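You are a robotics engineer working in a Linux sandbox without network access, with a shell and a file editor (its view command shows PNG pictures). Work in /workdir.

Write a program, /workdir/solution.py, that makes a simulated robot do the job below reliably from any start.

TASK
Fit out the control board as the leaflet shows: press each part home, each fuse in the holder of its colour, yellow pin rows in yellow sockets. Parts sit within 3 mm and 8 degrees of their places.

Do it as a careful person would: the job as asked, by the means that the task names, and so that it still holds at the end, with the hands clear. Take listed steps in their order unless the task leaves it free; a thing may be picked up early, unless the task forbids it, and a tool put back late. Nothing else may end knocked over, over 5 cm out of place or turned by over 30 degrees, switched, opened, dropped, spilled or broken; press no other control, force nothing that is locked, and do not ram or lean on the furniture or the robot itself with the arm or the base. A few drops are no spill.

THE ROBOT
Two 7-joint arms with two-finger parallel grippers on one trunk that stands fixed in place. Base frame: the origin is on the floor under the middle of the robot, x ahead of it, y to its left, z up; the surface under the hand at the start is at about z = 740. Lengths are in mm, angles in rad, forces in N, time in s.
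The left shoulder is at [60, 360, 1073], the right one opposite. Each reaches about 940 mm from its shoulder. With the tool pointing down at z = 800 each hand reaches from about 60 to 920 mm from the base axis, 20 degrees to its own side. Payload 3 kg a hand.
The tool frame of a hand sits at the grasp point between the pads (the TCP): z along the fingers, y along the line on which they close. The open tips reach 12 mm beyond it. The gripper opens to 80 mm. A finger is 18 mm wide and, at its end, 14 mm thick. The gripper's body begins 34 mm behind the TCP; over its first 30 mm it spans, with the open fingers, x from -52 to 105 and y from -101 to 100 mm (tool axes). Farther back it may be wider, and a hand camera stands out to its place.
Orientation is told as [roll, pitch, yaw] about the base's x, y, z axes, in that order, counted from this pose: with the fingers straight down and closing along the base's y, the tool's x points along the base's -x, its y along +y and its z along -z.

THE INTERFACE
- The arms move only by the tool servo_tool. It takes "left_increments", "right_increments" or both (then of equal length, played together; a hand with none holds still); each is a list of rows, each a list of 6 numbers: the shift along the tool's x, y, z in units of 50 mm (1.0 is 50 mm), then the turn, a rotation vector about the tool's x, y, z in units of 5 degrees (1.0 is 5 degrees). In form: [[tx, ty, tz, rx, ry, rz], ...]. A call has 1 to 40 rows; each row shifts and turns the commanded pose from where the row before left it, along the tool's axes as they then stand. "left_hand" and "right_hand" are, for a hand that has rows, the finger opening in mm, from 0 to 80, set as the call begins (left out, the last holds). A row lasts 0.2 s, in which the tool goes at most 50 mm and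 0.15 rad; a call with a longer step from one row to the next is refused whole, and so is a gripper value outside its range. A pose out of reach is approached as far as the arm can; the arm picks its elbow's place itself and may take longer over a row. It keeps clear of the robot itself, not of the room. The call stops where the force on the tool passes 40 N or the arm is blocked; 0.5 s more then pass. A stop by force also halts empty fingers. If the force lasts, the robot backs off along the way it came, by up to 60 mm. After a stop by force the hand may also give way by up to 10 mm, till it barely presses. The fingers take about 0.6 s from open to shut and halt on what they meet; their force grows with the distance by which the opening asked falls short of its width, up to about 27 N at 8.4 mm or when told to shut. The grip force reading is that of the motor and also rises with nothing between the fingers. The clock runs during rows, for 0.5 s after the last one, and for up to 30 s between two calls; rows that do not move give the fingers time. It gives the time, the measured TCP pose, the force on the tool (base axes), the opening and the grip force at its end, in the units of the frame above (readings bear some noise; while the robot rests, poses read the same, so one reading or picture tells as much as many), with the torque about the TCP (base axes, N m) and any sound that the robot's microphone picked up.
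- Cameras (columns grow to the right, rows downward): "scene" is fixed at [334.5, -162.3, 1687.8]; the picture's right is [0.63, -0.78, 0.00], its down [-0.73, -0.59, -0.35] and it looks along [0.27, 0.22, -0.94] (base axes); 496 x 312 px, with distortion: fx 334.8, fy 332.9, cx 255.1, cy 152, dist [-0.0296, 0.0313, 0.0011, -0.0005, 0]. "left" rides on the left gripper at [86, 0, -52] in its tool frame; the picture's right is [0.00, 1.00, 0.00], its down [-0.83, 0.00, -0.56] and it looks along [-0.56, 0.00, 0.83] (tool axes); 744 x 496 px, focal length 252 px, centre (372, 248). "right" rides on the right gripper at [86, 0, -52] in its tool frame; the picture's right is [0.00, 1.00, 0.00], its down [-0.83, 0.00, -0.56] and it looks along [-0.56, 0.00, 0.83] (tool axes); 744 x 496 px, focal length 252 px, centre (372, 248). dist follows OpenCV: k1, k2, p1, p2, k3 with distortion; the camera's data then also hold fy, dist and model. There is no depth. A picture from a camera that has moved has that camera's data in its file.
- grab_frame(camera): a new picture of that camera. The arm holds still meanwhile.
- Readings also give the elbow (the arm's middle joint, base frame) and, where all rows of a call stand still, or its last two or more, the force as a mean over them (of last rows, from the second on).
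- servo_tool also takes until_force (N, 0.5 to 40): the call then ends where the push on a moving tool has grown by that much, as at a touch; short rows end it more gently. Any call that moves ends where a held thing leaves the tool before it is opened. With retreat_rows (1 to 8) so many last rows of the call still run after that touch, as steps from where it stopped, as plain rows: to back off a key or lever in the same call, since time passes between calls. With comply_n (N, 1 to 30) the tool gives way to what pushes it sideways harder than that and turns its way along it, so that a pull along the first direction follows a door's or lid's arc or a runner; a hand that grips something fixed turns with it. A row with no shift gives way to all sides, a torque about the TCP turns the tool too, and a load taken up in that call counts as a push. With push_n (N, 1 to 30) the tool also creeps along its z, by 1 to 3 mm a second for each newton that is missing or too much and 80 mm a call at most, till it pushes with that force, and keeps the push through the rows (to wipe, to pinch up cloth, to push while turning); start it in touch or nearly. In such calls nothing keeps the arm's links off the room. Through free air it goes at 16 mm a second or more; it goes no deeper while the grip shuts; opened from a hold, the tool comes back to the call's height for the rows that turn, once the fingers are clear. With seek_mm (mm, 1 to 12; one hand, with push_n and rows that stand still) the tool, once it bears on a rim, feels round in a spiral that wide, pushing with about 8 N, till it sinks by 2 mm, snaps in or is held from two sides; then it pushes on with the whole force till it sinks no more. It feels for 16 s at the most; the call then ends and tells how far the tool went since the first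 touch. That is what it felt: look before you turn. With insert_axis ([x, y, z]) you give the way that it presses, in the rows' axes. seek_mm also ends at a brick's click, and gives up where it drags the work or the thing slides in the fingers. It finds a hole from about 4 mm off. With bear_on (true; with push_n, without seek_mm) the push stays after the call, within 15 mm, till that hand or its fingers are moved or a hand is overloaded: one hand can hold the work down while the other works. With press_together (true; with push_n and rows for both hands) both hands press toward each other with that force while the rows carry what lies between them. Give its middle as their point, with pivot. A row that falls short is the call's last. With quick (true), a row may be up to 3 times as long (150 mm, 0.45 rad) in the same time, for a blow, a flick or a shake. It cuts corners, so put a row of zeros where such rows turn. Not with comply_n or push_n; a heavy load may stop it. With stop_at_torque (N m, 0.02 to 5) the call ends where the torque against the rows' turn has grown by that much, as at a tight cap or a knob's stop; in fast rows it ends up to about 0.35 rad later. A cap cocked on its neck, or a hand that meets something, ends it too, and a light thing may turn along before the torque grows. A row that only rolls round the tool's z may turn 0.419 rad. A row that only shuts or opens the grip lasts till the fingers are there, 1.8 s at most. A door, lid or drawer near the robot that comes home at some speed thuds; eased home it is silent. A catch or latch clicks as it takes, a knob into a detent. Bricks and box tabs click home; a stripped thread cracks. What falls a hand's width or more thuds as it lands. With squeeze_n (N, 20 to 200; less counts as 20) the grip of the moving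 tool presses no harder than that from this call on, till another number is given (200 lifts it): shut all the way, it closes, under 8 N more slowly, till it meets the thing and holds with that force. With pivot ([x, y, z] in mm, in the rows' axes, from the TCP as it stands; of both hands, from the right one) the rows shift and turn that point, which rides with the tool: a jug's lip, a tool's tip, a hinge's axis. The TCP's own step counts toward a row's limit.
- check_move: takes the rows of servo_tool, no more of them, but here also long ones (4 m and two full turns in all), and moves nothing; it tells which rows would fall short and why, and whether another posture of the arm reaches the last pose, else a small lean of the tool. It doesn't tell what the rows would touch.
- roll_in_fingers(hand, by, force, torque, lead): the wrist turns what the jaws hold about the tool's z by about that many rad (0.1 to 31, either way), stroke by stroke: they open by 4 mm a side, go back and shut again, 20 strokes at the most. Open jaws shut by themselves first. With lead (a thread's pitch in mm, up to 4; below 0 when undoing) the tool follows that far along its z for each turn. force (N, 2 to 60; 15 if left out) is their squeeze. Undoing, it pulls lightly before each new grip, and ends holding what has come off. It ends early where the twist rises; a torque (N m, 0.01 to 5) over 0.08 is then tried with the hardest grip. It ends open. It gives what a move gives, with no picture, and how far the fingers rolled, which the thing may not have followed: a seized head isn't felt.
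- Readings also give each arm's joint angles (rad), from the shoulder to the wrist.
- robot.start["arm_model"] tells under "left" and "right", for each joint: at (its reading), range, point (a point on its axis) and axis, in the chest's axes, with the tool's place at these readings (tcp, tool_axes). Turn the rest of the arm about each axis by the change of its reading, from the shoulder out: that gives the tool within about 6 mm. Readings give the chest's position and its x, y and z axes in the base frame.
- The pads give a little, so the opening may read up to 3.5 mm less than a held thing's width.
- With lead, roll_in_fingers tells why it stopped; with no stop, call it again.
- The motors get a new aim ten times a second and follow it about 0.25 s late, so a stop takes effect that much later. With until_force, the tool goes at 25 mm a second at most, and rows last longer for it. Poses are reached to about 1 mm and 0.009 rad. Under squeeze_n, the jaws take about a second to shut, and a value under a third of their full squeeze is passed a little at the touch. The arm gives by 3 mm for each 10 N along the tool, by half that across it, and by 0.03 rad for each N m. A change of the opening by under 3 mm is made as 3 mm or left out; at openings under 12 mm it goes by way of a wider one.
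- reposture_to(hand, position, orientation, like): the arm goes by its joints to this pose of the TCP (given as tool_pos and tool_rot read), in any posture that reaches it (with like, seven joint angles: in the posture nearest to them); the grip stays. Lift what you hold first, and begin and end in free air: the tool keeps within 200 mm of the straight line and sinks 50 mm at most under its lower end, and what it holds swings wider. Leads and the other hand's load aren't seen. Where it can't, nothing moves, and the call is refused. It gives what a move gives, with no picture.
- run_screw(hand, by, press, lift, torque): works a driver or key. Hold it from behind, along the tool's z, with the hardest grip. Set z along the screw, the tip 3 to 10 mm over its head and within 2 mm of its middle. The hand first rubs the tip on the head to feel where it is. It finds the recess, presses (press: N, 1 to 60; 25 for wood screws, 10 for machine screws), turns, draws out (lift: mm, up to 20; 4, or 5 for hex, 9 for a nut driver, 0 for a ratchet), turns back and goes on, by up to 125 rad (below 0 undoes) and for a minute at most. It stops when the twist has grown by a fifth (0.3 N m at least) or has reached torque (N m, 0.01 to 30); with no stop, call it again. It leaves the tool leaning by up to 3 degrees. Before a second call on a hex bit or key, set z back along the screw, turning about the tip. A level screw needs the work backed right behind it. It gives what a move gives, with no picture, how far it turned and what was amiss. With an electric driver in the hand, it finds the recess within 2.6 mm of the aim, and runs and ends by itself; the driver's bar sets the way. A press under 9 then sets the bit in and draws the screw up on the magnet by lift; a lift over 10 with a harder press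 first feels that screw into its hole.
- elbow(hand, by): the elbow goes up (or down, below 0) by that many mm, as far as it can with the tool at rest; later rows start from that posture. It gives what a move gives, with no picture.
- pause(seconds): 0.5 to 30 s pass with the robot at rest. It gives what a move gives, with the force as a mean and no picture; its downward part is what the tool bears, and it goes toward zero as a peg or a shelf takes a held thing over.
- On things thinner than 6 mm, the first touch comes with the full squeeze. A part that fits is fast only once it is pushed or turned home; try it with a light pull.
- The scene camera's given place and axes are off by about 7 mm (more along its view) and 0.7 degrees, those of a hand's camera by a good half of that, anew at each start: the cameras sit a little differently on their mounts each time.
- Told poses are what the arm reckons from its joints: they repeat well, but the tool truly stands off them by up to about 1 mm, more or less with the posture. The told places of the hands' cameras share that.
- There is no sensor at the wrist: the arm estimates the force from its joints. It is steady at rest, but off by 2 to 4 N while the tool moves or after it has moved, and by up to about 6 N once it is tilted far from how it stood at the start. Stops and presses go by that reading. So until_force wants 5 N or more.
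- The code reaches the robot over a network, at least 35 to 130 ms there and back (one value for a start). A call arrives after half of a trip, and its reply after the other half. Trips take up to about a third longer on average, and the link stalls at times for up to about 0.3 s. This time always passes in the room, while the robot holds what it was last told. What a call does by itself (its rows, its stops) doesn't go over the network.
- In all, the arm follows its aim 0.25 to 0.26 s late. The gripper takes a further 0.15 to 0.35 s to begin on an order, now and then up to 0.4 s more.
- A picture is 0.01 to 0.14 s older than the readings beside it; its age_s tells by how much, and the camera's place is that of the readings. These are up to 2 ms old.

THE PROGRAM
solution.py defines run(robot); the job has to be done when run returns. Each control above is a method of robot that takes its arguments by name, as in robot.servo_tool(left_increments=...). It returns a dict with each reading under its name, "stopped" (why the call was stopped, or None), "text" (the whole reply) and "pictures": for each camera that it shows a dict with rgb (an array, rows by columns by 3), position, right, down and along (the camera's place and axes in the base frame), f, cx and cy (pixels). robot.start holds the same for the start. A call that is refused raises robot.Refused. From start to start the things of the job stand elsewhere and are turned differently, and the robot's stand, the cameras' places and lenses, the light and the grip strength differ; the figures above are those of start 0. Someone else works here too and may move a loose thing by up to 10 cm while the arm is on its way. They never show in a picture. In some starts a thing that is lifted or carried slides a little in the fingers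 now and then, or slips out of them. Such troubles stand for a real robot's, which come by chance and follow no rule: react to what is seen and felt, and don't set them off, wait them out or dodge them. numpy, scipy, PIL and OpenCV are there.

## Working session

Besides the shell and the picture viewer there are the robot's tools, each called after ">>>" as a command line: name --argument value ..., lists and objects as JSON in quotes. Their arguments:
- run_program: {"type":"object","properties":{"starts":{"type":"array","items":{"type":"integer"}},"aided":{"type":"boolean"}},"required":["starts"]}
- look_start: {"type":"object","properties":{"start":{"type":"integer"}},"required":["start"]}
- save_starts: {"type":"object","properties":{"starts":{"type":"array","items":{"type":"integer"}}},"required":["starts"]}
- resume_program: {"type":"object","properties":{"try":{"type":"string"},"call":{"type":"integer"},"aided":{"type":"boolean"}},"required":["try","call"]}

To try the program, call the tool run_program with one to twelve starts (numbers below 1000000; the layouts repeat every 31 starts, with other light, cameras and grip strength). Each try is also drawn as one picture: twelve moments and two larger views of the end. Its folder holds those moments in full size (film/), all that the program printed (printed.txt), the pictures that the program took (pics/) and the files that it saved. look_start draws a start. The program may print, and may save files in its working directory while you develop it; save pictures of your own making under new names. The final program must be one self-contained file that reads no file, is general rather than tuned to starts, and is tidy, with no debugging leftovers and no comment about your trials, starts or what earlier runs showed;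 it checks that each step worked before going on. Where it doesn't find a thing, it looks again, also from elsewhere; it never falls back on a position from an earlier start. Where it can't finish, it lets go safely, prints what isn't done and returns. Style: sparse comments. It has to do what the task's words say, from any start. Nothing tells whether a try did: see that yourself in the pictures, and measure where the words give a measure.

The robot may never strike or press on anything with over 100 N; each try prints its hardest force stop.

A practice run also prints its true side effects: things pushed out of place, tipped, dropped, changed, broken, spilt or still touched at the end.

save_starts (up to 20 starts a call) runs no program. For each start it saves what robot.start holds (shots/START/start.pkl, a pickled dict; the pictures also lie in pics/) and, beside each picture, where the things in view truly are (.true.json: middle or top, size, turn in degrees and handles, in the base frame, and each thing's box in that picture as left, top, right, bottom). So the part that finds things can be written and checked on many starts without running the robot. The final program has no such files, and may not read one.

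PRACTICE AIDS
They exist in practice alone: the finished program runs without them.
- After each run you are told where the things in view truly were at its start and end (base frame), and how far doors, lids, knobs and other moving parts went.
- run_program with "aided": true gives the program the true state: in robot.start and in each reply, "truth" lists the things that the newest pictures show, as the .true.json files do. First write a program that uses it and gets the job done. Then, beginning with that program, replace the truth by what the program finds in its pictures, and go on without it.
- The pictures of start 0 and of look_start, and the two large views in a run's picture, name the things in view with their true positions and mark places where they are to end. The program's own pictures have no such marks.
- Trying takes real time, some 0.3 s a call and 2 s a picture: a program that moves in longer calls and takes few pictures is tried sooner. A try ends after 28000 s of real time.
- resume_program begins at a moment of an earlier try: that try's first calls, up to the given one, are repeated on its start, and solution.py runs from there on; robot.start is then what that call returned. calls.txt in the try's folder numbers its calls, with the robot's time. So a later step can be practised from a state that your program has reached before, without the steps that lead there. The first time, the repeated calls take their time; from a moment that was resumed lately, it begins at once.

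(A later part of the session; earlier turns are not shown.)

```bash
cd /workdir && wc -l src/*.py dev/*.py && cat src/00_geometry.py src/10_shapes.py src/15_models.py
```

```text
    98 src/00_geometry.py
    80 src/10_shapes.py
   105 src/15_models.py
   268 src/20_vision.py
    89 src/30_boxes.py
    65 src/40_arms.py
    93 src/45_hands.py
   113 src/50_cell.py
    98 src/55_calibrate.py
   117 src/60_bench.py
   118 src/65_parts.py
    42 dev/base.py
    43 dev/common.py
    17 dev/e1.py
    21 dev/e2.py
    19 dev/e3.py
    20 dev/e4.py
    22 dev/e5.py
    49 dev/models0.py
    15 dev/o1.py
    32 dev/opt_board.py
    21 dev/rec.py
    37 dev/sfm.py
    18 dev/sv.py
    22 dev/t_board.py
    38 dev/t_cal.py
    32 dev/t_cal2.py
    13 dev/t_cal3.py
     7 dev/t_cam.py
     5 dev/t_ev.py
    18 dev/t_find.py
    14 dev/t_ik.py
    16 dev/t_nest.py
    26 dev/t_nest2.py
    26 dev/t_parts.py
    21 dev/t_rec.py
    32 dev/x1.py
    16 dev/x2.py
    24 dev/x3.py
  1910 total
"""Fits out the control board: finds each part, turns it upright between the hands and presses it home."""
from functools import lru_cache
from itertools import product

import cv2
import numpy as np
from scipy.optimize import least_squares
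from scipy.sparse.csgraph import shortest_path
from scipy.spatial import ConvexHull
from scipy.spatial.transform import Rotation

HANDS = ("left", "right")
inv = np.linalg.inv
norm = np.linalg.norm


class Trouble(Exception):
    """A step did not work."""


class NoWay(Trouble):
    """A move is not possible, and was not made."""


# ---------------------------------------------------------------- geometry

def frame(rot=None, at=(0, 0, 0)):
    pose = np.eye(4)
    if rot is not None:
        pose[:3, :3] = rot
    pose[:3, 3] = at
    return pose


def shift(x=0.0, y=0.0, z=0.0):
    return frame(at=(x, y, z))


def turn(x=0.0, y=0.0, z=0.0):
    """A turn by a rotation vector given in degrees."""
    return exp(np.r_[np.radians([x, y, z]), 0, 0, 0])


def exp(step):
    return frame(cv2.Rodrigues(np.array(step[:3], float))[0], step[3:6])


def log(pose):
    return np.r_[Rotation.from_matrix(pose[:3, :3]).as_rotvec(), pose[:3, 3]]


def apart(a, b):
    """Distance in mm and angle in degrees between two poses."""
    d = log(inv(a) @ b)
    return norm(d[3:]), np.degrees(norm(d[:3]))


def apply(pose, points):
    return np.asarray(points, float) @ pose[:3, :3].T + pose[:3, 3]


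def placed(pose, at):
    return frame(pose[:3, :3], at)


def between(a, b, share):
    d = log(inv(a) @ b) * share
    return a @ exp(d)


def unit(v):
    return np.asarray(v, float) / norm(v)


def align(a, b):
    """The least turn that takes direction a to direction b."""
    return frame(Rotation.align_vectors([b], [a])[0].as_matrix())


def level(pose):
    return placed(align(pose[:3, 2], (0, 0, 1)) @ pose, pose[:3, 3])


def stiffness(degrees, mm):
    """Information matrix of a pose known to so many degrees and mm about and along its axes."""
    return np.diag(np.r_[np.radians(np.broadcast_to(degrees, 3)), np.broadcast_to(mm, 3)] ** -2.0)


def carry(pose):
    """Maps a small step of frame A, in its own axes, to that of the frame at A @ pose."""
    rot, at = pose[:3, :3], pose[:3, 3]
    out = np.zeros((6, 6))
    out[:3, :3] = out[3:, 3:] = rot.T
    out[3:, :3] = -rot.T @ np.cross(np.eye(3), at)
    return out


DOWN = turn(y=180)


# ---------------------------------------------------------------- shapes

PAINT = {
    "white": (205, 205, 205), "black": (32, 32, 34), "grey": (120, 120, 123), "steel": (150, 148, 145),
    "gold": (165, 120, 45), "yellow": (205, 170, 35), "blue": (25, 55, 150), "navy": (15, 35, 105),
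    "red": (190, 45, 42), "wine": (150, 40, 42), "purple": (70, 35, 115), "green": (75, 175, 100),
    "mint": (110, 210, 140), "slate": (65, 65, 70), "copper": (150, 100, 80), "ivory": (185, 185, 187),
    "finger": (150, 150, 147), "pad": (28, 27, 26), "screen": (14, 15, 22),
    "yellow slot": (130, 105, 15), "black slot": (14, 14, 15), "red slot": (120, 25, 22),
    "blue slot": (15, 30, 95), "ivory slot": (85, 85, 87), "mint slot": (35, 110, 60),
}
PAINTS = list(PAINT)


def block(x, y, wide, deep, z0, z1, paint):
    return [(x + i * wide / 2, y + j * deep / 2) for i, j in ((-1, -1), (1, -1), (1, 1), (-1, 1))], z0, z1, paint


def wedge(y0, y1, front, back, z0, z1, paint):
    return [(-front / 2, y0), (front / 2, y0), (back / 2, y1), (-back / 2, y1)], z0, z1, paint


def disc(x, y, radius, z0, z1, paint):
    a = np.arange(8) * np.pi / 4 + np.pi / 8
    return np.c_[x + radius * np.cos(a), y + radius * np.sin(a)], z0, z1, paint


class Shape:
    """A thing built of upright prisms (outline, bottom, top, paint); a flat prism is a mark on a top."""

    def __init__(self, prisms):
        verts, self.faces, normals, owner, paints, low, high = [], [], [], [], [], [], []
        for k, (outline, z0, z1, paint) in enumerate(prisms):
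            outline, n, base = np.array(outline, float), len(outline), len(verts)
            verts += [(*p, z) for z in (z0, z1) for p in outline]
            sides = [(base + n + np.arange(n), (0, 0, 1))]
            if z1 > z0:
                sides.append((base + np.arange(n), (0, 0, -1)))
                for i in range(n):
                    j = (i + 1) % n
                    dx, dy = outline[j] - outline[i]
                    sides.append((base + np.array([i, j, n + j, n + i]), unit((dy, -dx, 0))))
            for face, normal in sides:
                self.faces.append(face)
                normals.append(normal)
                owner.append(k)
                paints.append(PAINTS.index(paint))
            low.append((*outline.min(0), z0))
            high.append((*outline.max(0), z1))
        self.verts, self.normals, self.owner = np.array(verts), np.array(normals, float), np.array(owner)
        self.low, self.high = np.array(low), np.array(high)
        self.offsets = (self.normals * self.verts[[f[0] for f in self.faces]]).sum(1)
        axis = abs(self.normals).argmax(1)
        self.tints = np.array(paints) * 6 + axis * 2 + (self.normals[np.arange(len(axis)), axis] > 0)
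        self.centre = (self.verts.min(0) + self.verts.max(0)) / 2
        self.radius = norm(self.verts - self.centre, axis=1).max()
        self.below = self.high[:, None] <= self.low[None] + 1e-6
        self.orders = {}

    def order(self, eye):
        """The faces that look toward the eye, the hindmost first."""
        under, over = eye < self.high, eye > self.low
        key = under.tobytes() + over.tobytes()
        if key not in self.orders:
            above = self.below.transpose(1, 0, 2)
            hides = ((~self.below | under[:, None]) & (~above | over[:, None])).all(2)
            meshed = ~(self.below | above).any(2)
            hides = np.where(meshed, np.tri(len(hides), k=-1, dtype=bool), hides)
            np.fill_diagonal(hides, False)
            rank = np.zeros(len(hides), int)
            for _ in rank:
                new = (hides * (rank + 1)).max(1)
                if (new == rank).all():
                    break
                rank = new
            self.orders[key] = np.argsort(rank[self.owner], kind="stable")
        faces = self.orders[key]
        return faces[(self.normals @ eye > self.offsets + 1e-3)[faces]]


# ---------------------------------------------------------------- the things of the job
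# A part's origin lies in the plane on which it seats, with its pins below; a socket's lies in its top.

def headers(half, y, count):
    prisms = []
    for x, paint in ((-half, "yellow"), (half, "black")):
        prisms.append(block(x, y, 2.54, count * 2.54, 0, 2.5, paint))
        prisms += [block(x, y + (k - (count - 1) / 2) * 2.54, 0.7, 0.7, -6.0, 0, "gold") for k in range(count)]
    return prisms


def driver(low=2.5, high=4.1, foot=4.6, root=7.1, wide=9.0, deep=14.0, fin=1.0):
    return headers(6.35, 0, 8) + [block(0, 0, 15.2, 20.3, low, high, "white"), block(0, 0, wide, deep, foot, root, "navy")] + [
        block(0, k * (deep - fin), wide, fin, root, 16.0, "navy") for k in np.linspace(-1, 1, 6) / 2]


def radio(low=2.5, high=4.1, half=8.89, y=-2.0):
    return headers(half, y, 8) + [
        block(0, 0, 21.0, 26.0, low, high, "purple"), block(0, -3.5, 14.0, 16.0, high, 7.6, "steel"),
        block(-half, y, 2.4, 20.0, high, high, "yellow"), block(0, 9.0, 14.0, 5.0, high, high, "copper")]


def display(low=2.5, high=4.1, half=16.51, top=8.0):
    return headers(half, 0, 4) + [
        block(0, 0, 37.0, 26.0, low, high, "wine"), block(0, 0, 29.0, 22.0, high, top, "white"),
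        block(-half, 0, 2.4, 10.0, high, high, "yellow"), block(0, 0, 25.0, 18.0, top, top, "screen")]


def fuse(paint, lip=10.5):
    return [block(side * 4.65, 0, 5.2, 0.65, -6.8, 0, "steel") for side in (-1, 1)] + [
        block(0, 0, 19.0, 4.0, 0, lip, paint), block(0, 0, 19.1, 5.1, lip, 12.3, paint)]


def relay(wide=7.0, thick=0.9, long=10.0):
    return [block(-5.5, 0, wide, thick, -long, 0, "gold"), block(5.5, 0, thick, wide, -long, 0, "gold"),
            block(0, 0, 23.0, 15.5, 0, 23.0, "grey")]


def plug(top=13.5):
    return [wedge(-3.5, 3.5, 13.0, 8.0, -8.0, 0, "green"), block(0, 0, 15.0, 12.0, 0, top, "green")] + [
        disc(side * 3.6, 0, 2.2, top, top + 0.5, "steel") for side in (-1, 1)]


def strips(half, y, count):
    return [prism for x, paint in ((-half, "yellow"), (half, "black")) for prism in (
        block(x, y, 3.9, count * 2.54 + 1.11, -STRIP, 0, paint), block(x, y, 1.61, count * 2.54 - 0.69, 0, 0, paint + " slot"))]


def holder(paint):
    return [block(0, 0, 18.94, 8.24, -HOLDER, 0, paint)] + [
        block(side * 4.61, 0, 6.51, 1.86, 0, 0, paint + " slot") for side in (-1, 1)]


def relay_socket(x=5.51, long=14.13, wide=8.9, slot=7.44, slit=1.93):
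    return [block(-x / 1 + (2 * x - wide / 2 - long / 2) / 2, 0, 2 * x - wide / 2 + long / 2, wide, -BASE, 0, "ivory"),
            block(x, 0, wide, long, -BASE, 0, "ivory"),
            block(-x, 0, slot, slit, 0, 0, "ivory slot"), block(x, 0, slit, slot, 0, 0, "ivory slot")]


def plug_socket(outer=5.26, inner=3.45):
    return [wedge(-outer, outer, 19.8, 12.97, -SHROUD, 0, "mint"), wedge(-inner, inner, 14.46, 9.74, 0, 0, "mint slot")]


def finger(pad=9.36, root=-5.03, tip=10.34, knee=-22.23, outer=26.09, inner=17.95, half=8.31, wide=8.04):
    """Its x is the tool's y from the pad's face, its y the tool's z."""
    return [([(0, root), (pad, root), (pad, tip), (0, tip)], -half, half, "pad"),
            ([(pad, root), (14.81, root), (14.41, tip), (pad, tip)], -half, half, "finger"),
            ([(inner, knee), (outer, knee), (16.15, root), (7.95, root)], -wide, wide, "finger"),
            ([(inner, -34), (outer, -34), (outer, knee), (inner, knee)], -wide, wide, "finger"),
            ([(12, -34), (inner, -34), (inner, knee), (13, knee)], -wide, wide, "finger")]


STRIP, HOLDER, BASE, SHROUD = 7.65, 9.1, 9.85, 7.84
FINGER = Shape(finger())
PARTS = {"driver": driver(), "radio": radio(), "red fuse": fuse("red"), "blue fuse": fuse("blue"), "relay": relay(),
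         "display": display(), "plug": plug()}

# The seats in the leaflet's order, on the board whose origin is the middle of its top face.
SEATS = [("driver", strips(6.35, 0, 8), (-60 + 29 * k, 32, STRIP)) for k in range(4)] + [
    ("radio", strips(8.89, -2, 8), (59.94, 31.97, STRIP)),
    ("red fuse", holder("red"), (-21.17, -2.65, HOLDER)), ("blue fuse", holder("blue"), (11.84, -2.75, HOLDER)),
    ("relay", relay_socket(), (-57.7, -2.56, BASE)), ("display", strips(16.51, 0, 4), (53.91, -21.74, STRIP))] + [
    ("plug", plug_socket(), (-62.16 + 29 * k, -37.56, SHROUD)) for k in range(3)]
MARKS = [(Shape(prisms), shift(*at)) for _, prisms, at in SEATS]
MARKS += [(Shape([block(0, 0, 11.74, 11.09, 0, 0.46, "slate")]), shift(19.74, -43.87))]
MARKS += [(Shape([disc(0, 0, 2.61, 0, 1.06, "white")]), shift(x * 75.89, y * 50.89)) for x in (-1, 1) for y in (-1, 1)]

KIT_TOP, TABLE_TOP = -12.2, -26.2
NESTS = [([block(0, 0, 8.66, 18.08, 0, 10.51, "slate")], (x, y)) for x in (-234.92, -183.13) for y in (8.1, 65.91)]
NESTS += [([block(0, 0, 13.4, 23.2, 0, 10.5, "slate")], (-127.6, 66.2)),
          ([block(0, 0, 28.5, 23.2, 0, 10.5, "slate")], (-134.7, -2.6))]
NESTS += [([block(0, 0, 21.13, 7.44, 0, 7.94, "slate")], (x, 60.53)) for x in (140.1, 194.72)]
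NESTS += [([block(0, side * 5.74, 23.27, 2.18, 0, 10.35, "slate") for side in (-1, 1)]
           + [block(side * 10.72, 0, 2.32, 9, 0, 9.66, "slate") for side in (-1, 1)], (164.72, 3.63))]
NESTS += [([wedge(-6.3, 7.53, 22.47, 15.13, 0, 8.16, "slate")], (x, -59.3)) for x in (130.19, 179.63, 229.52)]
NESTS = [(Shape(prisms), shift(*at, KIT_TOP + 0.4)) for prisms, at in NESTS]
TRAY = Shape([block(0, 0, 176, 126, KIT_TOP, -2, "black")] + [
    block(x * 88, y * 61, 16, 22, KIT_TOP, y / 100, "slate") for x in (-1, 1) for y in (-1, 1)])


def fingers(width):
    """The two fingers as things in the tool's frame."""
    return [(FINGER, turn(z=yaw) @ shift(y=width / 2) @ frame(np.eye(3)[:, [1, 2, 0]])) for yaw in (0, 180)]
```

```bash
cd /workdir && cat src/20_vision.py src/30_boxes.py src/65_parts.py
```

```text
# ---------------------------------------------------------------- fitting shapes to pictures

def paint_priors():
    colours = np.array(list(PAINT.values()), float)
    springs = []
    for colour in colours:
        along = unit(colour)
        pale = np.ones(3) - along * along.sum()
        spring = 0.04 * np.eye(3) + 1.2 * (np.eye(3) - np.outer(along, along))
        if norm(pale) > 0.2:
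            spring -= 0.85 * np.outer(unit(pale), unit(pale))
        springs.append(spring)
    return colours, np.array(springs)


COLOURS, SPRINGS = paint_priors()
WOOD = unit((196, 160, 108))


def blurred(image, sigma):
    return cv2.GaussianBlur(image, (0, 0), sigma, borderType=cv2.BORDER_REPLICATE)


def strangeness(image):
    """How far each pixel's colour is from the greys and browns that the parts lie on."""
    grey = unit((1, 1, 1))
    warm = unit(WOOD - grey * (WOOD @ grey))
    light, warmth = image @ grey, image @ warm
    limit = light * (WOOD @ warm) / (WOOD @ grey)
    excess = warmth - np.clip(warmth, -0.04 * light, 1.25 * limit)
    off = np.maximum(abs(image @ np.cross(grey, warm)) - 0.03 * light, 0)
    return np.hypot(excess, off).astype(np.float32)


def lattice(pose, xs, ys):
    x, y = np.meshgrid(xs, ys)
    return apply(pose, np.stack([x, y, 0 * x], -1))


class View:
    """A picture with the pose of its camera; things that stand in it are listed as (shape, pose)."""

    def __init__(self, image, pose, focal, centre, blur=1.0, things=()):
        self.image, self.pose, self.focal, self.centre = image, pose, focal, np.array(centre, float)
        self.blur, self.things = blur, list(things)

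    def project(self, points):
        p = apply(inv(self.pose), points)
        return p[..., :2] / np.maximum(p[..., 2:], 1.0) * self.focal + self.centre

    def sees(self, point, border=15):
        u, v = self.project(point)
        return border < u < self.image.shape[1] - border and border < v < BODY_ROW - border

    def sample(self, points, image=None):
        """What the picture, or a map of the same size, shows at a grid of points; NaN where it shows nothing."""
        uv = self.project(points).astype(np.float32) - 0.5
        image = (self.image if image is None else image)[:BODY_ROW]
        return cv2.remap(image, uv[..., 0], uv[..., 1], cv2.INTER_LINEAR, borderValue=(np.nan,) * 3)

    def covered(self, things, border):
        mask = np.zeros(self.image.shape[:2], np.uint8)
        for shape, pose in things:
            points = apply(pose, shape.verts)
            if apply(inv(self.pose), points)[:, 2].min() > 5:
                for k in np.unique(shape.owner):
                    corners = np.concatenate([shape.faces[f] for f in np.flatnonzero(shape.owner == k)])
                    cv2.fillConvexPoly(mask, cv2.convexHull(self.project(points[corners]).astype(np.int32)), 1)
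        return cv2.dilate(mask, np.ones((2 * border + 1,) * 2)) > 0

    def ground(self, pixel, z):
        ray = self.pose[:3, :3] @ np.r_[(np.asarray(pixel) - self.centre) / self.focal, 1]
        return self.pose[:3, 3] + ray * (z - self.pose[2, 3]) / ray[2]


BODY_ROW = 440


class Patch:
    """A window of a view, in which a shape is drawn and compared with what the camera saw."""

    def __init__(self, view, shape, points, border=8, step=1, fine=3, things=None, plain=0.0, strict=0.05, lead=None):
        uv = view.project(points)
        low = np.maximum(np.floor(uv.min(0)) - border, 0).astype(int)
        high = np.minimum(np.ceil(uv.max(0)) + border, (view.image.shape[1], BODY_ROW)).astype(int)
        self.w, self.h = w, h = np.maximum(high - low, 0) // step
        self.empty = min(w, h) < 6
        if self.empty:
            return
        self.view, self.shape, self.step, self.fine, self.strict = view, shape, step, fine, strict
        crop = view.image[low[1]:low[1] + h * step, low[0]:low[0] + w * step]
        self.image = blurred(cv2.resize(crop, (w, h), interpolation=cv2.INTER_AREA), 0.6)
        self.blur = np.hypot(view.blur / step, 0.6)
        self.focal = view.focal * fine / step
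        self.centre = (view.centre - low) * fine / step - 0.5
        self.cell = (np.arange(h * fine)[:, None] // fine * w + np.arange(w * fine) // fine).astype(np.int32)
        self.to_camera, self.lead = inv(view.pose), np.eye(4) if lead is None else lead
        self.scale = 9 + 0.09 * float(np.median(self.image.mean(2)))
        self.strange = plain * np.minimum(strangeness(self.image), 4 * self.scale) ** 2
        self.backdrop = np.zeros(self.cell.shape, np.int32)
        self.depth = np.zeros(self.cell.shape, np.float32)
        tints = [-1]
        for k, (thing, pose) in enumerate(view.things if things is None else things):
            middle = apply(self.to_camera @ pose, thing.centre)
            slant = np.hypot(1, middle[:2] / max(middle[2], 1))
            span = thing.radius * slant * view.focal / max(middle[2] - thing.radius, 1)
            if (abs(view.project(apply(pose, thing.centre)) - (low + high) / 2) > (high - low) / 2 + span).any():
                continue
            labels, planes = self.draw(thing, self.to_camera @ pose)
            rows, cols = np.nonzero(labels)
            face = labels[rows, cols].astype(int) - 1
            near = self.nearness(planes[face], rows, cols)
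            keep = near > self.depth[rows, cols]
            rows, cols = rows[keep], cols[keep]
            self.depth[rows, cols] = near[keep]
            self.backdrop[rows, cols] = face[keep] + len(tints)
            tints += list(thing.tints + 6 * len(PAINTS) * (k + 1))
        self.first = len(tints)
        self.hidden = bool(self.depth.any())
        kinds, self.group = np.unique(np.r_[tints, shape.tints], return_inverse=True)
        self.paint = kinds // 6 % len(PAINTS)
        self.own = (kinds >= 0) & (kinds < 6 * len(PAINTS))

    def draw(self, shape, pose):
        rot, at = pose[:3, :3], pose[:3, 3]
        p = shape.verts @ rot.T + at
        uv = p[:, :2] / np.maximum(p[:, 2:], 5.0) * self.focal + self.centre
        uv = np.round(uv * 16).astype(np.int32)
        labels = np.zeros(self.cell.shape, np.uint16)
        if p[:, 2].min() > 5:
            for k in shape.order(-at @ rot):
                cv2.fillConvexPoly(labels, uv[shape.faces[k]], int(k) + 1, cv2.LINE_8, 4)
        normals = shape.normals @ rot.T
        reach = shape.offsets + normals @ at
        return labels, normals / np.where(abs(reach) < 1e-3, 1e-3, reach)[:, None]

    def nearness(self, planes, rows, cols):
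        x, y = (cols - self.centre[0]) / self.focal, (rows - self.centre[1]) / self.focal
        return planes[:, 0] * x + planes[:, 1] * y + planes[:, 2]

    def colours(self, cover, groups, wanted, weight):
        """Colours of the face groups: those that explain the picture best while keeping near their paint."""
        n = len(groups)
        springs = SPRINGS[self.paint[groups]] * (self.strict * cover.sum(0) + 1)[:, None, None]
        paints = COLOURS[self.paint[groups]]
        pull = np.einsum("kij,kj->ki", springs, paints)
        weighted = cover.T * weight
        system = np.zeros((3 * n + 1, 3 * n + 1))
        system[:-1, :-1] = np.kron(weighted @ cover, np.eye(3))
        index = np.arange(3 * n).reshape(n, 3)
        system[index[:, :, None], index[:, None, :]] += springs
        system[:-1, -1] = system[-1, :-1] = -pull.ravel()
        system[-1, -1] = (pull * paints).sum() + 1e-3
        answer = np.linalg.solve(system, np.r_[(weighted @ wanted).ravel(), 0])
        colours = answer[:-1].reshape(n, 3)
        off = colours - answer[-1] * paints
        return colours.astype(np.float32), np.einsum("ki,kij,kj->", off, springs, off)

    def gain(self, pose):
        """The share of the misfit that the shape at this pose takes away."""
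        return 1 - self.compare(pose, False)[0] / self.compare(None, False)[0]

    def compare(self, pose, slope=True):
        """The misfit at this pose and, with slope, its normal equations for a step in the shape's axes."""
        w, h, fine = self.w, self.h, self.fine
        seen = shift(z=-1000) if pose is None else self.to_camera @ pose @ self.lead
        labels, planes = self.draw(self.shape, seen)
        if self.hidden:
            rows, cols = np.nonzero((labels > 0) & (self.depth > 0))
            behind = self.nearness(planes[labels[rows, cols] - 1], rows, cols) < self.depth[rows, cols]
            labels[rows[behind], cols[behind]] = 0
        tags = self.group[np.where(labels > 0, labels + (self.first - 1), self.backdrop)]
        groups = np.flatnonzero(np.bincount(np.r_[0, tags.ravel()]))
        self.area = np.count_nonzero(labels) / fine ** 2
        slope = slope and self.area >= 3
        index = np.zeros(len(self.paint), np.int32)
        index[groups] = np.arange(len(groups))
        tags, n = index[tags], len(groups)
        cover = np.bincount((self.cell * n + tags).ravel(), minlength=w * h * n).astype(np.float32)
        cover = blurred(cover.reshape(h, w, n) / fine ** 2, self.blur).reshape(h, w, n)
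        bare = cover[..., :1]
        clear = np.clip(cv2.erode(bare, np.ones((3, 3))) * 10 - 9, 0, 1)
        sure = (clear / (1 + self.strange / 40) + 1e-7).astype(np.float32)[..., None]
        stack = np.concatenate([self.image * sure, sure], 2)
        wide = cv2.resize(blurred(cv2.resize(stack, None, fx=0.25, fy=0.25, interpolation=cv2.INTER_AREA), 2), (w, h))
        stack = blurred(stack, 2.0) + 0.02 * wide
        ground = (stack[..., :3] / stack[..., 3:]).reshape(-1, 3)
        cover, bare = cover.reshape(-1, n)[:, 1:], bare.reshape(-1, 1)
        wanted = self.image.reshape(-1, 3) - bare * ground
        weight = np.ones(w * h, np.float32)
        for _ in range(2):
            colours, strain = self.colours(cover, groups[1:], wanted, weight)
            miss = wanted - cover @ colours
            size = (miss * miss).sum(1) / (3 * self.scale ** 2)
            weight = 1 / np.sqrt(1 + size)
        self.miss = miss
        cost = (2 / weight - 2).sum() + (strain + bare[:, 0] @ self.strange.ravel()) / (3 * self.scale ** 2)
        if not slope:
            return cost, np.zeros((6, 6)), np.zeros(6)

        # Each step between two drawn samples is a bit of edge that moves with the nearer surface.
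        palette = np.r_[np.zeros((1, 3), np.float32), colours]
        span = 1 / np.maximum(apply(seen, self.shape.centre)[2] + np.array([1, -1]) * self.shape.radius, 5)
        cells, values = [], []
        for axis, (dr, dc) in enumerate(((0, 1), (1, 0))):
            rows, cols = np.nonzero(tags[dr:, dc:] != tags[:h * fine - dr, :w * fine - dc])
            near, moves, shades = [], [], []
            for r, c in ((rows, cols), (rows + dr, cols + dc)):
                face = labels[r, c].astype(int)
                own = np.clip(self.nearness(planes[face - 1], r, c), *span)
                near.append(np.where(face > 0, own, self.depth[r, c]))
                moves.append(face > 0)
                shades.append(np.where(tags[r, c, None] > 0, palette[tags[r, c]], ground[self.cell[r, c]]))
            keep = np.where(near[0] > near[1], moves[0], moves[1])
            rows, cols, close = rows[keep], cols[keep], np.maximum(*near)[keep, None]
            ray = np.c_[(cols - self.centre[0]) / self.focal, (rows - self.centre[1]) / self.focal, np.ones(len(rows))]
            push = (np.eye(3)[axis] - ray[:, axis, None] * np.eye(3)[2]) * close * self.focal @ seen[:3, :3]
            lever = (ray / close - seen[:3, 3]) @ seen[:3, :3]
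            flow = np.c_[np.cross(lever, push), push]
            values.append(((shades[0] - shades[1])[keep, :, None] * flow[:, None]).reshape(-1, 18))
            cells.append(self.cell[rows, cols])
        spots = (np.concatenate(cells)[:, None] * 18 + np.arange(18)).ravel()
        change = np.bincount(spots, np.concatenate(values).ravel(), w * h * 18).astype(np.float32)
        change = blurred(change.reshape(h, w, 18) / fine ** 2, self.blur).reshape(-1, 6)
        weighted = change.T * (np.repeat(weight, 3) / (3 * self.scale ** 2))
        link = carry(self.lead)
        return cost, link.T @ (weighted @ change) @ link, link.T @ (weighted @ miss.ravel())


def fit(patches, pose, prior=None, slack=0.0, rounds=12):
    """Moves a pose till the patches match. prior is (pose, information); each view may be off by slack mm.

    Returns the pose, its misfit and the information that the pictures gave on it."""
    patches = [p for p in patches if not p.empty]
    centre, spring = prior or (pose, stiffness(60, 30))
    views = list(dict.fromkeys(p.view for p in patches))
    n = 6 + 3 * len(views)
    give = max(slack, 1e-4) ** -2
    offsets, best, gain = np.zeros((len(views), 3)), None, 1.0
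    for _ in range(rounds + 1):
        system, pull = np.diag(np.r_[np.zeros(6), np.full(n - 6, give)]), np.r_[np.zeros(6), -give * offsets.ravel()]
        away = log(inv(pose) @ centre)
        cost = away @ spring @ away + give * (offsets ** 2).sum()
        for patch in patches:
            k = views.index(patch.view)
            misfit, square, slope = patch.compare(pose @ shift(*offsets[k]))
            link = np.eye(6, n)
            link[3:, 6 + 3 * k:9 + 3 * k] = np.eye(3)
            system += link.T @ square @ link
            pull += link.T @ slope
            cost += misfit
        if best is None or cost < best[1]:
            known = system[:6, :6] - system[:6, 6:] @ np.linalg.solve(system[6:, 6:], system[6:, :6])
            system[:6, :6] += spring
            pull[:6] += spring @ away
            step = np.linalg.solve(system + 0.002 * np.diag(np.diag(system)), pull)
            best, gain = (pose, cost, known, offsets), min(gain * 1.5, 2.0)
            if max(abs(step[:3]).max() * 15, abs(step[3:]).max()) < 0.01:
                break
        else:
            gain /= 3
            if gain < 0.15:
                break
        pose = best[0] @ exp(gain * step[:6])
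        offsets = best[3] + gain * step[6:].reshape(-1, 3)
    return best[:3]


# ---------------------------------------------------------------- keeping clear

class Boxes:
    """Boxes with rounded edges; poses may have a leading axis for many placements of the same set."""

    def __init__(self, poses, sizes):
        self.poses, self.sizes = np.asarray(poses, float), np.asarray(sizes, float)

    @staticmethod
    def spanning(*spans):
        """Each span is x0, x1, y0, y1, z0, z1 and perhaps a radius that is added all round."""
        spans = np.array([(*span, 0)[:7] for span in spans], float)
        low, high = spans[:, 0:6:2], spans[:, 1:6:2]
        return Boxes([shift(*middle) for middle in (low + high) / 2], np.c_[abs(high - low) / 2, spans[:, 6]])

    @staticmethod
    def around(shape):
        """The solids of a shape; rows of pins and fins count as one."""
        rows = {}
        for low, high in zip(shape.low, shape.high):
            if high[2] > low[2]:
                rows.setdefault((low[0], high[0], low[2], high[2]), []).extend((low[1], high[1]))
        return Boxes.spanning(*((x0, x1, min(ys), max(ys), z0, z1) for (x0, x1, z0, z1), ys in rows.items()))

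    @staticmethod
    def joined(sets):
        lead = np.broadcast_shapes(*(s.poses.shape[:-3] for s in sets))
        poses = [np.broadcast_to(s.poses, lead + s.poses.shape[-3:]) for s in sets]
        sizes = [np.broadcast_to(s.sizes, lead + s.sizes.shape[-2:]) for s in sets]
        return Boxes(np.concatenate(poses, -3), np.concatenate(sizes, -2))

    def __add__(self, other):
        return Boxes.joined([self, other])

    def __getitem__(self, index):
        return Boxes(self.poses[index], self.sizes[index] if self.sizes.ndim > 2 else self.sizes)

    def at(self, pose):
        return Boxes(np.asarray(pose)[..., None, :, :] @ self.poses, self.sizes)

    def grown(self, margin):
        return Boxes(self.poses, self.sizes + (0, 0, 0, margin))

    def gap(self, other, cap=30.0):
        """For each placement, no more than the true distance between the two sets, and at most cap."""
        both = self + other
        k = self.poses.shape[-3]
        poses, sizes = both.poses.reshape(-1, *both.poses.shape[-3:]), both.sizes.reshape(-1, *both.sizes.shape[-2:])
        reach = norm(sizes[..., :3], axis=-1) + sizes[..., 3]
        middles = poses[..., :3, 3].astype(np.float32)
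        spread = norm(middles[:, :k, None] - middles[:, None, k:], axis=-1)
        n, i, j = np.nonzero(spread - reach[:, :k, None] - reach[:, None, k:] < cap)
        a, b, ha, hb = poses[n, i], poses[n, j + k], sizes[n, i], sizes[n, j + k]
        line = b[:, :3, 3] - a[:, :3, 3]
        t, s = np.einsum("nij,ni->nj", a[:, :3, :3], line), np.einsum("nij,ni->nj", b[:, :3, :3], line)
        rough = np.maximum(norm(np.maximum(abs(t) - ha[:, :3], 0), axis=1) - norm(hb[:, :3], axis=1),
                           norm(np.maximum(abs(s) - hb[:, :3], 0), axis=1) - norm(ha[:, :3], axis=1))
        rims = ha[:, 3] + hb[:, 3]
        near = rough - rims < cap
        n, a, b, ha, hb, t, s, rough, rims = (v[near] for v in (n, a, b, ha[:, :3], hb[:, :3], t, s, rough, rims))
        rot = a[:, :3, :3].transpose(0, 2, 1) @ b[:, :3, :3]
        size, p, q = abs(rot), [1, 2, 0], [2, 0, 1]
        faces = np.c_[abs(t) - ha - (size * hb[:, None]).sum(2), abs(s) - hb - (size * ha[..., None]).sum(1)]
        edges = (abs(t[:, q, None] * rot[:, p] - t[:, p, None] * rot[:, q]) - ha[:, p, None] * size[:, q]
                 - ha[:, q, None] * size[:, p] - hb[:, None, p] * size[..., q] - hb[:, None, q] * size[..., p])
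        length = np.sqrt(np.maximum(1 - rot * rot, 0))
        edges = np.where(length > 0.01, edges / np.maximum(length, 0.01), -1e9).reshape(-1, 9)
        out = np.full(len(poses), float(cap))
        np.minimum.at(out, n, np.c_[faces, edges, np.where(rough > 0, rough, -1e9)].max(1) - rims)
        return out.reshape(both.poses.shape[:-3])


PALM = Boxes.spanning((-16, 16, -97, 97, -110, -38, 4), (-52, -17, -17, 17, -83, -44), (17, 112, -16, 16, -90, -47),
                      (-4, 4, -4, 4, -245, -150, 47))


def finger_boxes(narrow, wide=None, swept=False):
    """The room that the fingers take at any opening from narrow to wide; swept adds the pads' way in."""
    inner = np.asarray(narrow, float)[..., None] / 2
    outer = inner if wide is None else np.asarray(wide, float)[..., None] / 2
    half, y0, y1, z0, z1 = np.array([(9, 0, 14.5, -34 if swept else -5, 12), (9.5, 7, 20.5, -13, -5),
                                     (10.5, 9, 26.5, -34, -13)] * 2).T
    y0, y1 = np.broadcast_arrays(y0 + inner, y1 + outer)
    poses, sizes = np.tile(np.eye(4), y0.shape + (1, 1)), np.zeros(y0.shape + (4,))
    poses[..., 1, 3], poses[..., 2, 3] = (y0 + y1) / 2 * np.repeat([1, -1], 3), (z0 + z1) / 2
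    sizes[..., 0], sizes[..., 1], sizes[..., 2] = half, (y1 - y0) / 2, (z1 - z0) / 2
    return Boxes(poses, sizes)


# ---------------------------------------------------------------- finding the parts

KIT_EDGE = Shape([block(0, y, 540, 1, TABLE_TOP, KIT_TOP, "grey") for y in (-110, 110)]
                 + [block(x, 0, 1, 220, TABLE_TOP, KIT_TOP, "grey") for x in (-270, 270)])
PLAN_X, PLAN_Y = np.arange(-440, 440, 1.5), np.arange(-330, 240, 1.5)


def floor_under(points):
    """Height of the table or the kit board under points, in the board's frame."""
    return np.where((abs(points[..., 0]) < 270) & (abs(points[..., 1]) < 110), KIT_TOP, TABLE_TOP)


def evidence(views, board, known):
    """A plan of the bench that is high where the views agree on something coloured or sharp-edged."""
    plan = lattice(np.eye(4), PLAN_X, PLAN_Y)
    plan[..., 2] = floor_under(plan) + 6
    points, total, weights = apply(board, plan), 0, 1e-6
    for view in views:
        light = np.log(blurred(view.image, 0.9) + 25)
        edges = np.hypot(cv2.Sobel(light, -1, 1, 0), cv2.Sobel(light, -1, 0, 1)).max(2)
        edges = np.clip(edges * 2 - 0.7, 0, 1) * ~view.covered([(KIT_EDGE, board)] + known, 4)
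        colour = np.clip(strangeness(blurred(view.image, 1)) / (8 + 0.12 * view.image.mean(2)) - 0.6, 0, 1)
        odd = np.maximum(cv2.morphologyEx(edges, cv2.MORPH_CLOSE, np.ones((7, 7))), colour).astype(np.float32)
        odd[view.covered([(TRAY, board)] + known[len(NESTS):], 4)] = 0
        odd[view.covered(view.things, 5)] = np.nan
        flat = view.sample(points, odd)
        weight = (200 / norm(points - view.pose[:3, 3], axis=2)) ** 5 * np.isfinite(flat)
        total, weights = total + np.nan_to_num(flat) * weight, weights + weight
    return total / (weights + 0.1), plan


class Kind:
    """A sort of part, with the ways in which it can lie on a flat top."""

    def __init__(self, name):
        self.name, self.shape = name, Shape(PARTS[name])
        self.boxes = Boxes.around(self.shape)
        self.twins = [np.eye(4), turn(z=180)] if "fuse" in name else [np.eye(4)]
        low, high = self.shape.low, self.shape.high
        self.weight = np.average((low + high) / 2, 0, (high - low).prod(1))
        planes, downs = ConvexHull(self.shape.verts).equations, []
        for plane in planes:
            down = plane[:3]
            foot = self.weight - down * (down @ self.weight + plane[3])
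            fresh = all(apply(twin, down) @ other < 0.995 for other in downs for twin in self.twins)
            if fresh and (planes @ np.r_[foot, 1]).max() < 0.3:
                downs.append(down)
        self.rests = [align(down, (0, 0, -1)) for down in downs]

    def lying(self, turned, at, floor):
        pose = shift(*at) @ turned @ shift(*-self.shape.centre)
        return shift(z=floor - apply(pose, self.shape.verts)[:, 2].min()) @ pose

    def differ(self, a, b):
        centre = shift(*self.shape.centre)
        return min((apart(a @ twin @ centre, b @ centre) for twin in self.twins), key=lambda d: d[1])


class Part:
    """A part as last seen; its pose is in the base frame, or in the tool's while it is held."""

    def __init__(self, kind, pose, gain=0.0):
        self.kind, self.pose, self.gain = kind, pose, gain

    @property
    def middle(self):
        return apply(self.pose, self.kind.shape.centre)


def held_still(kind, pose, degrees, mm):
    """A prior on a pose, its spreads given in the base's axes about the part's middle."""
    link = carry(shift(*kind.shape.centre) @ frame(pose[:3, :3].T))
    return pose, link.T @ stiffness(degrees, mm) @ link


def recognise(guesses, views, things, at, reach=21):
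    """Fits guesses (kind, prior) to views of a spot, ever finer; gives the best as parts, the best first."""
    window = at + np.array(list(product((-reach, reach), (-reach, reach), (-9, 11))))
    for step, count, keep in ((3, 2, 14), (2, 3, 4), (1, 4, 4)):
        patches, fitted = {}, []
        for kind, prior in guesses:
            if kind not in patches:
                patches[kind] = [Patch(view, kind.shape, window, 2, step, 3 if step == 1 else 2, things + view.things,
                                       plain=1, strict=0.3 if step == 1 else 1) for view in views[:count]]
            pose, cost, _ = fit(patches[kind], prior[0], prior, 0.3 * (step < 3), 4 if step == 3 else 10)
            fitted.append((cost, kind, pose))
        best = []
        for cost, kind, pose in sorted(fitted, key=lambda f: f[0]):
            same = [other for _, sort, other in best if sort is kind]
            if len(best) < keep and len(same) < 8 and all(kind.differ(pose, other)[1] > 15 for other in same):
                best.append((cost, kind, pose))
        guesses = [(kind, held_still(kind, pose, 8, 4)) for _, kind, pose in best]
    bare = sum(patch.compare(None, False)[0] for patch in patches[kind if kind in patches else best[0][1]] if not patch.empty)
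    return [Part(kind, pose, 1 - cost / max(bare, 1)) for cost, kind, pose in best]


def resting_guesses(kinds, at, floor):
    return [(kind, held_still(kind, kind.lying(turn(z=yaw) @ rest, at, floor), (4, 4, 20), (5, 5, 1)))
            for kind in kinds for rest in kind.rests for yaw in range(0, 360, 30)]


def tumbled_guesses(kinds, at, count=260):
    k = np.arange(count) + 0.5
    near, far = np.sqrt(k / count), np.sqrt(1 - k / count)
    a, b = 2 * np.pi * k / np.sqrt(2), 2 * np.pi * k / 1.533751168755204
    turns = Rotation.from_quat(np.c_[near * np.sin(a), near * np.cos(a), far * np.sin(b), far * np.cos(b)]).as_matrix()
    return [(kind, held_still(kind, frame(turned, at) @ shift(*-kind.shape.centre), 20, 4)) for kind in kinds for turned in turns]


def best_views(views, at):
    """The views that show a spot, the nearest first."""
    def shows(view):
        u, v = view.project(at).astype(int)
        return view.sees(at, 28) and not view.covered(view.things, 14)[v, u]

    return sorted(filter(shows, views), key=lambda view: norm(view.pose[:3, 3] - at))
```

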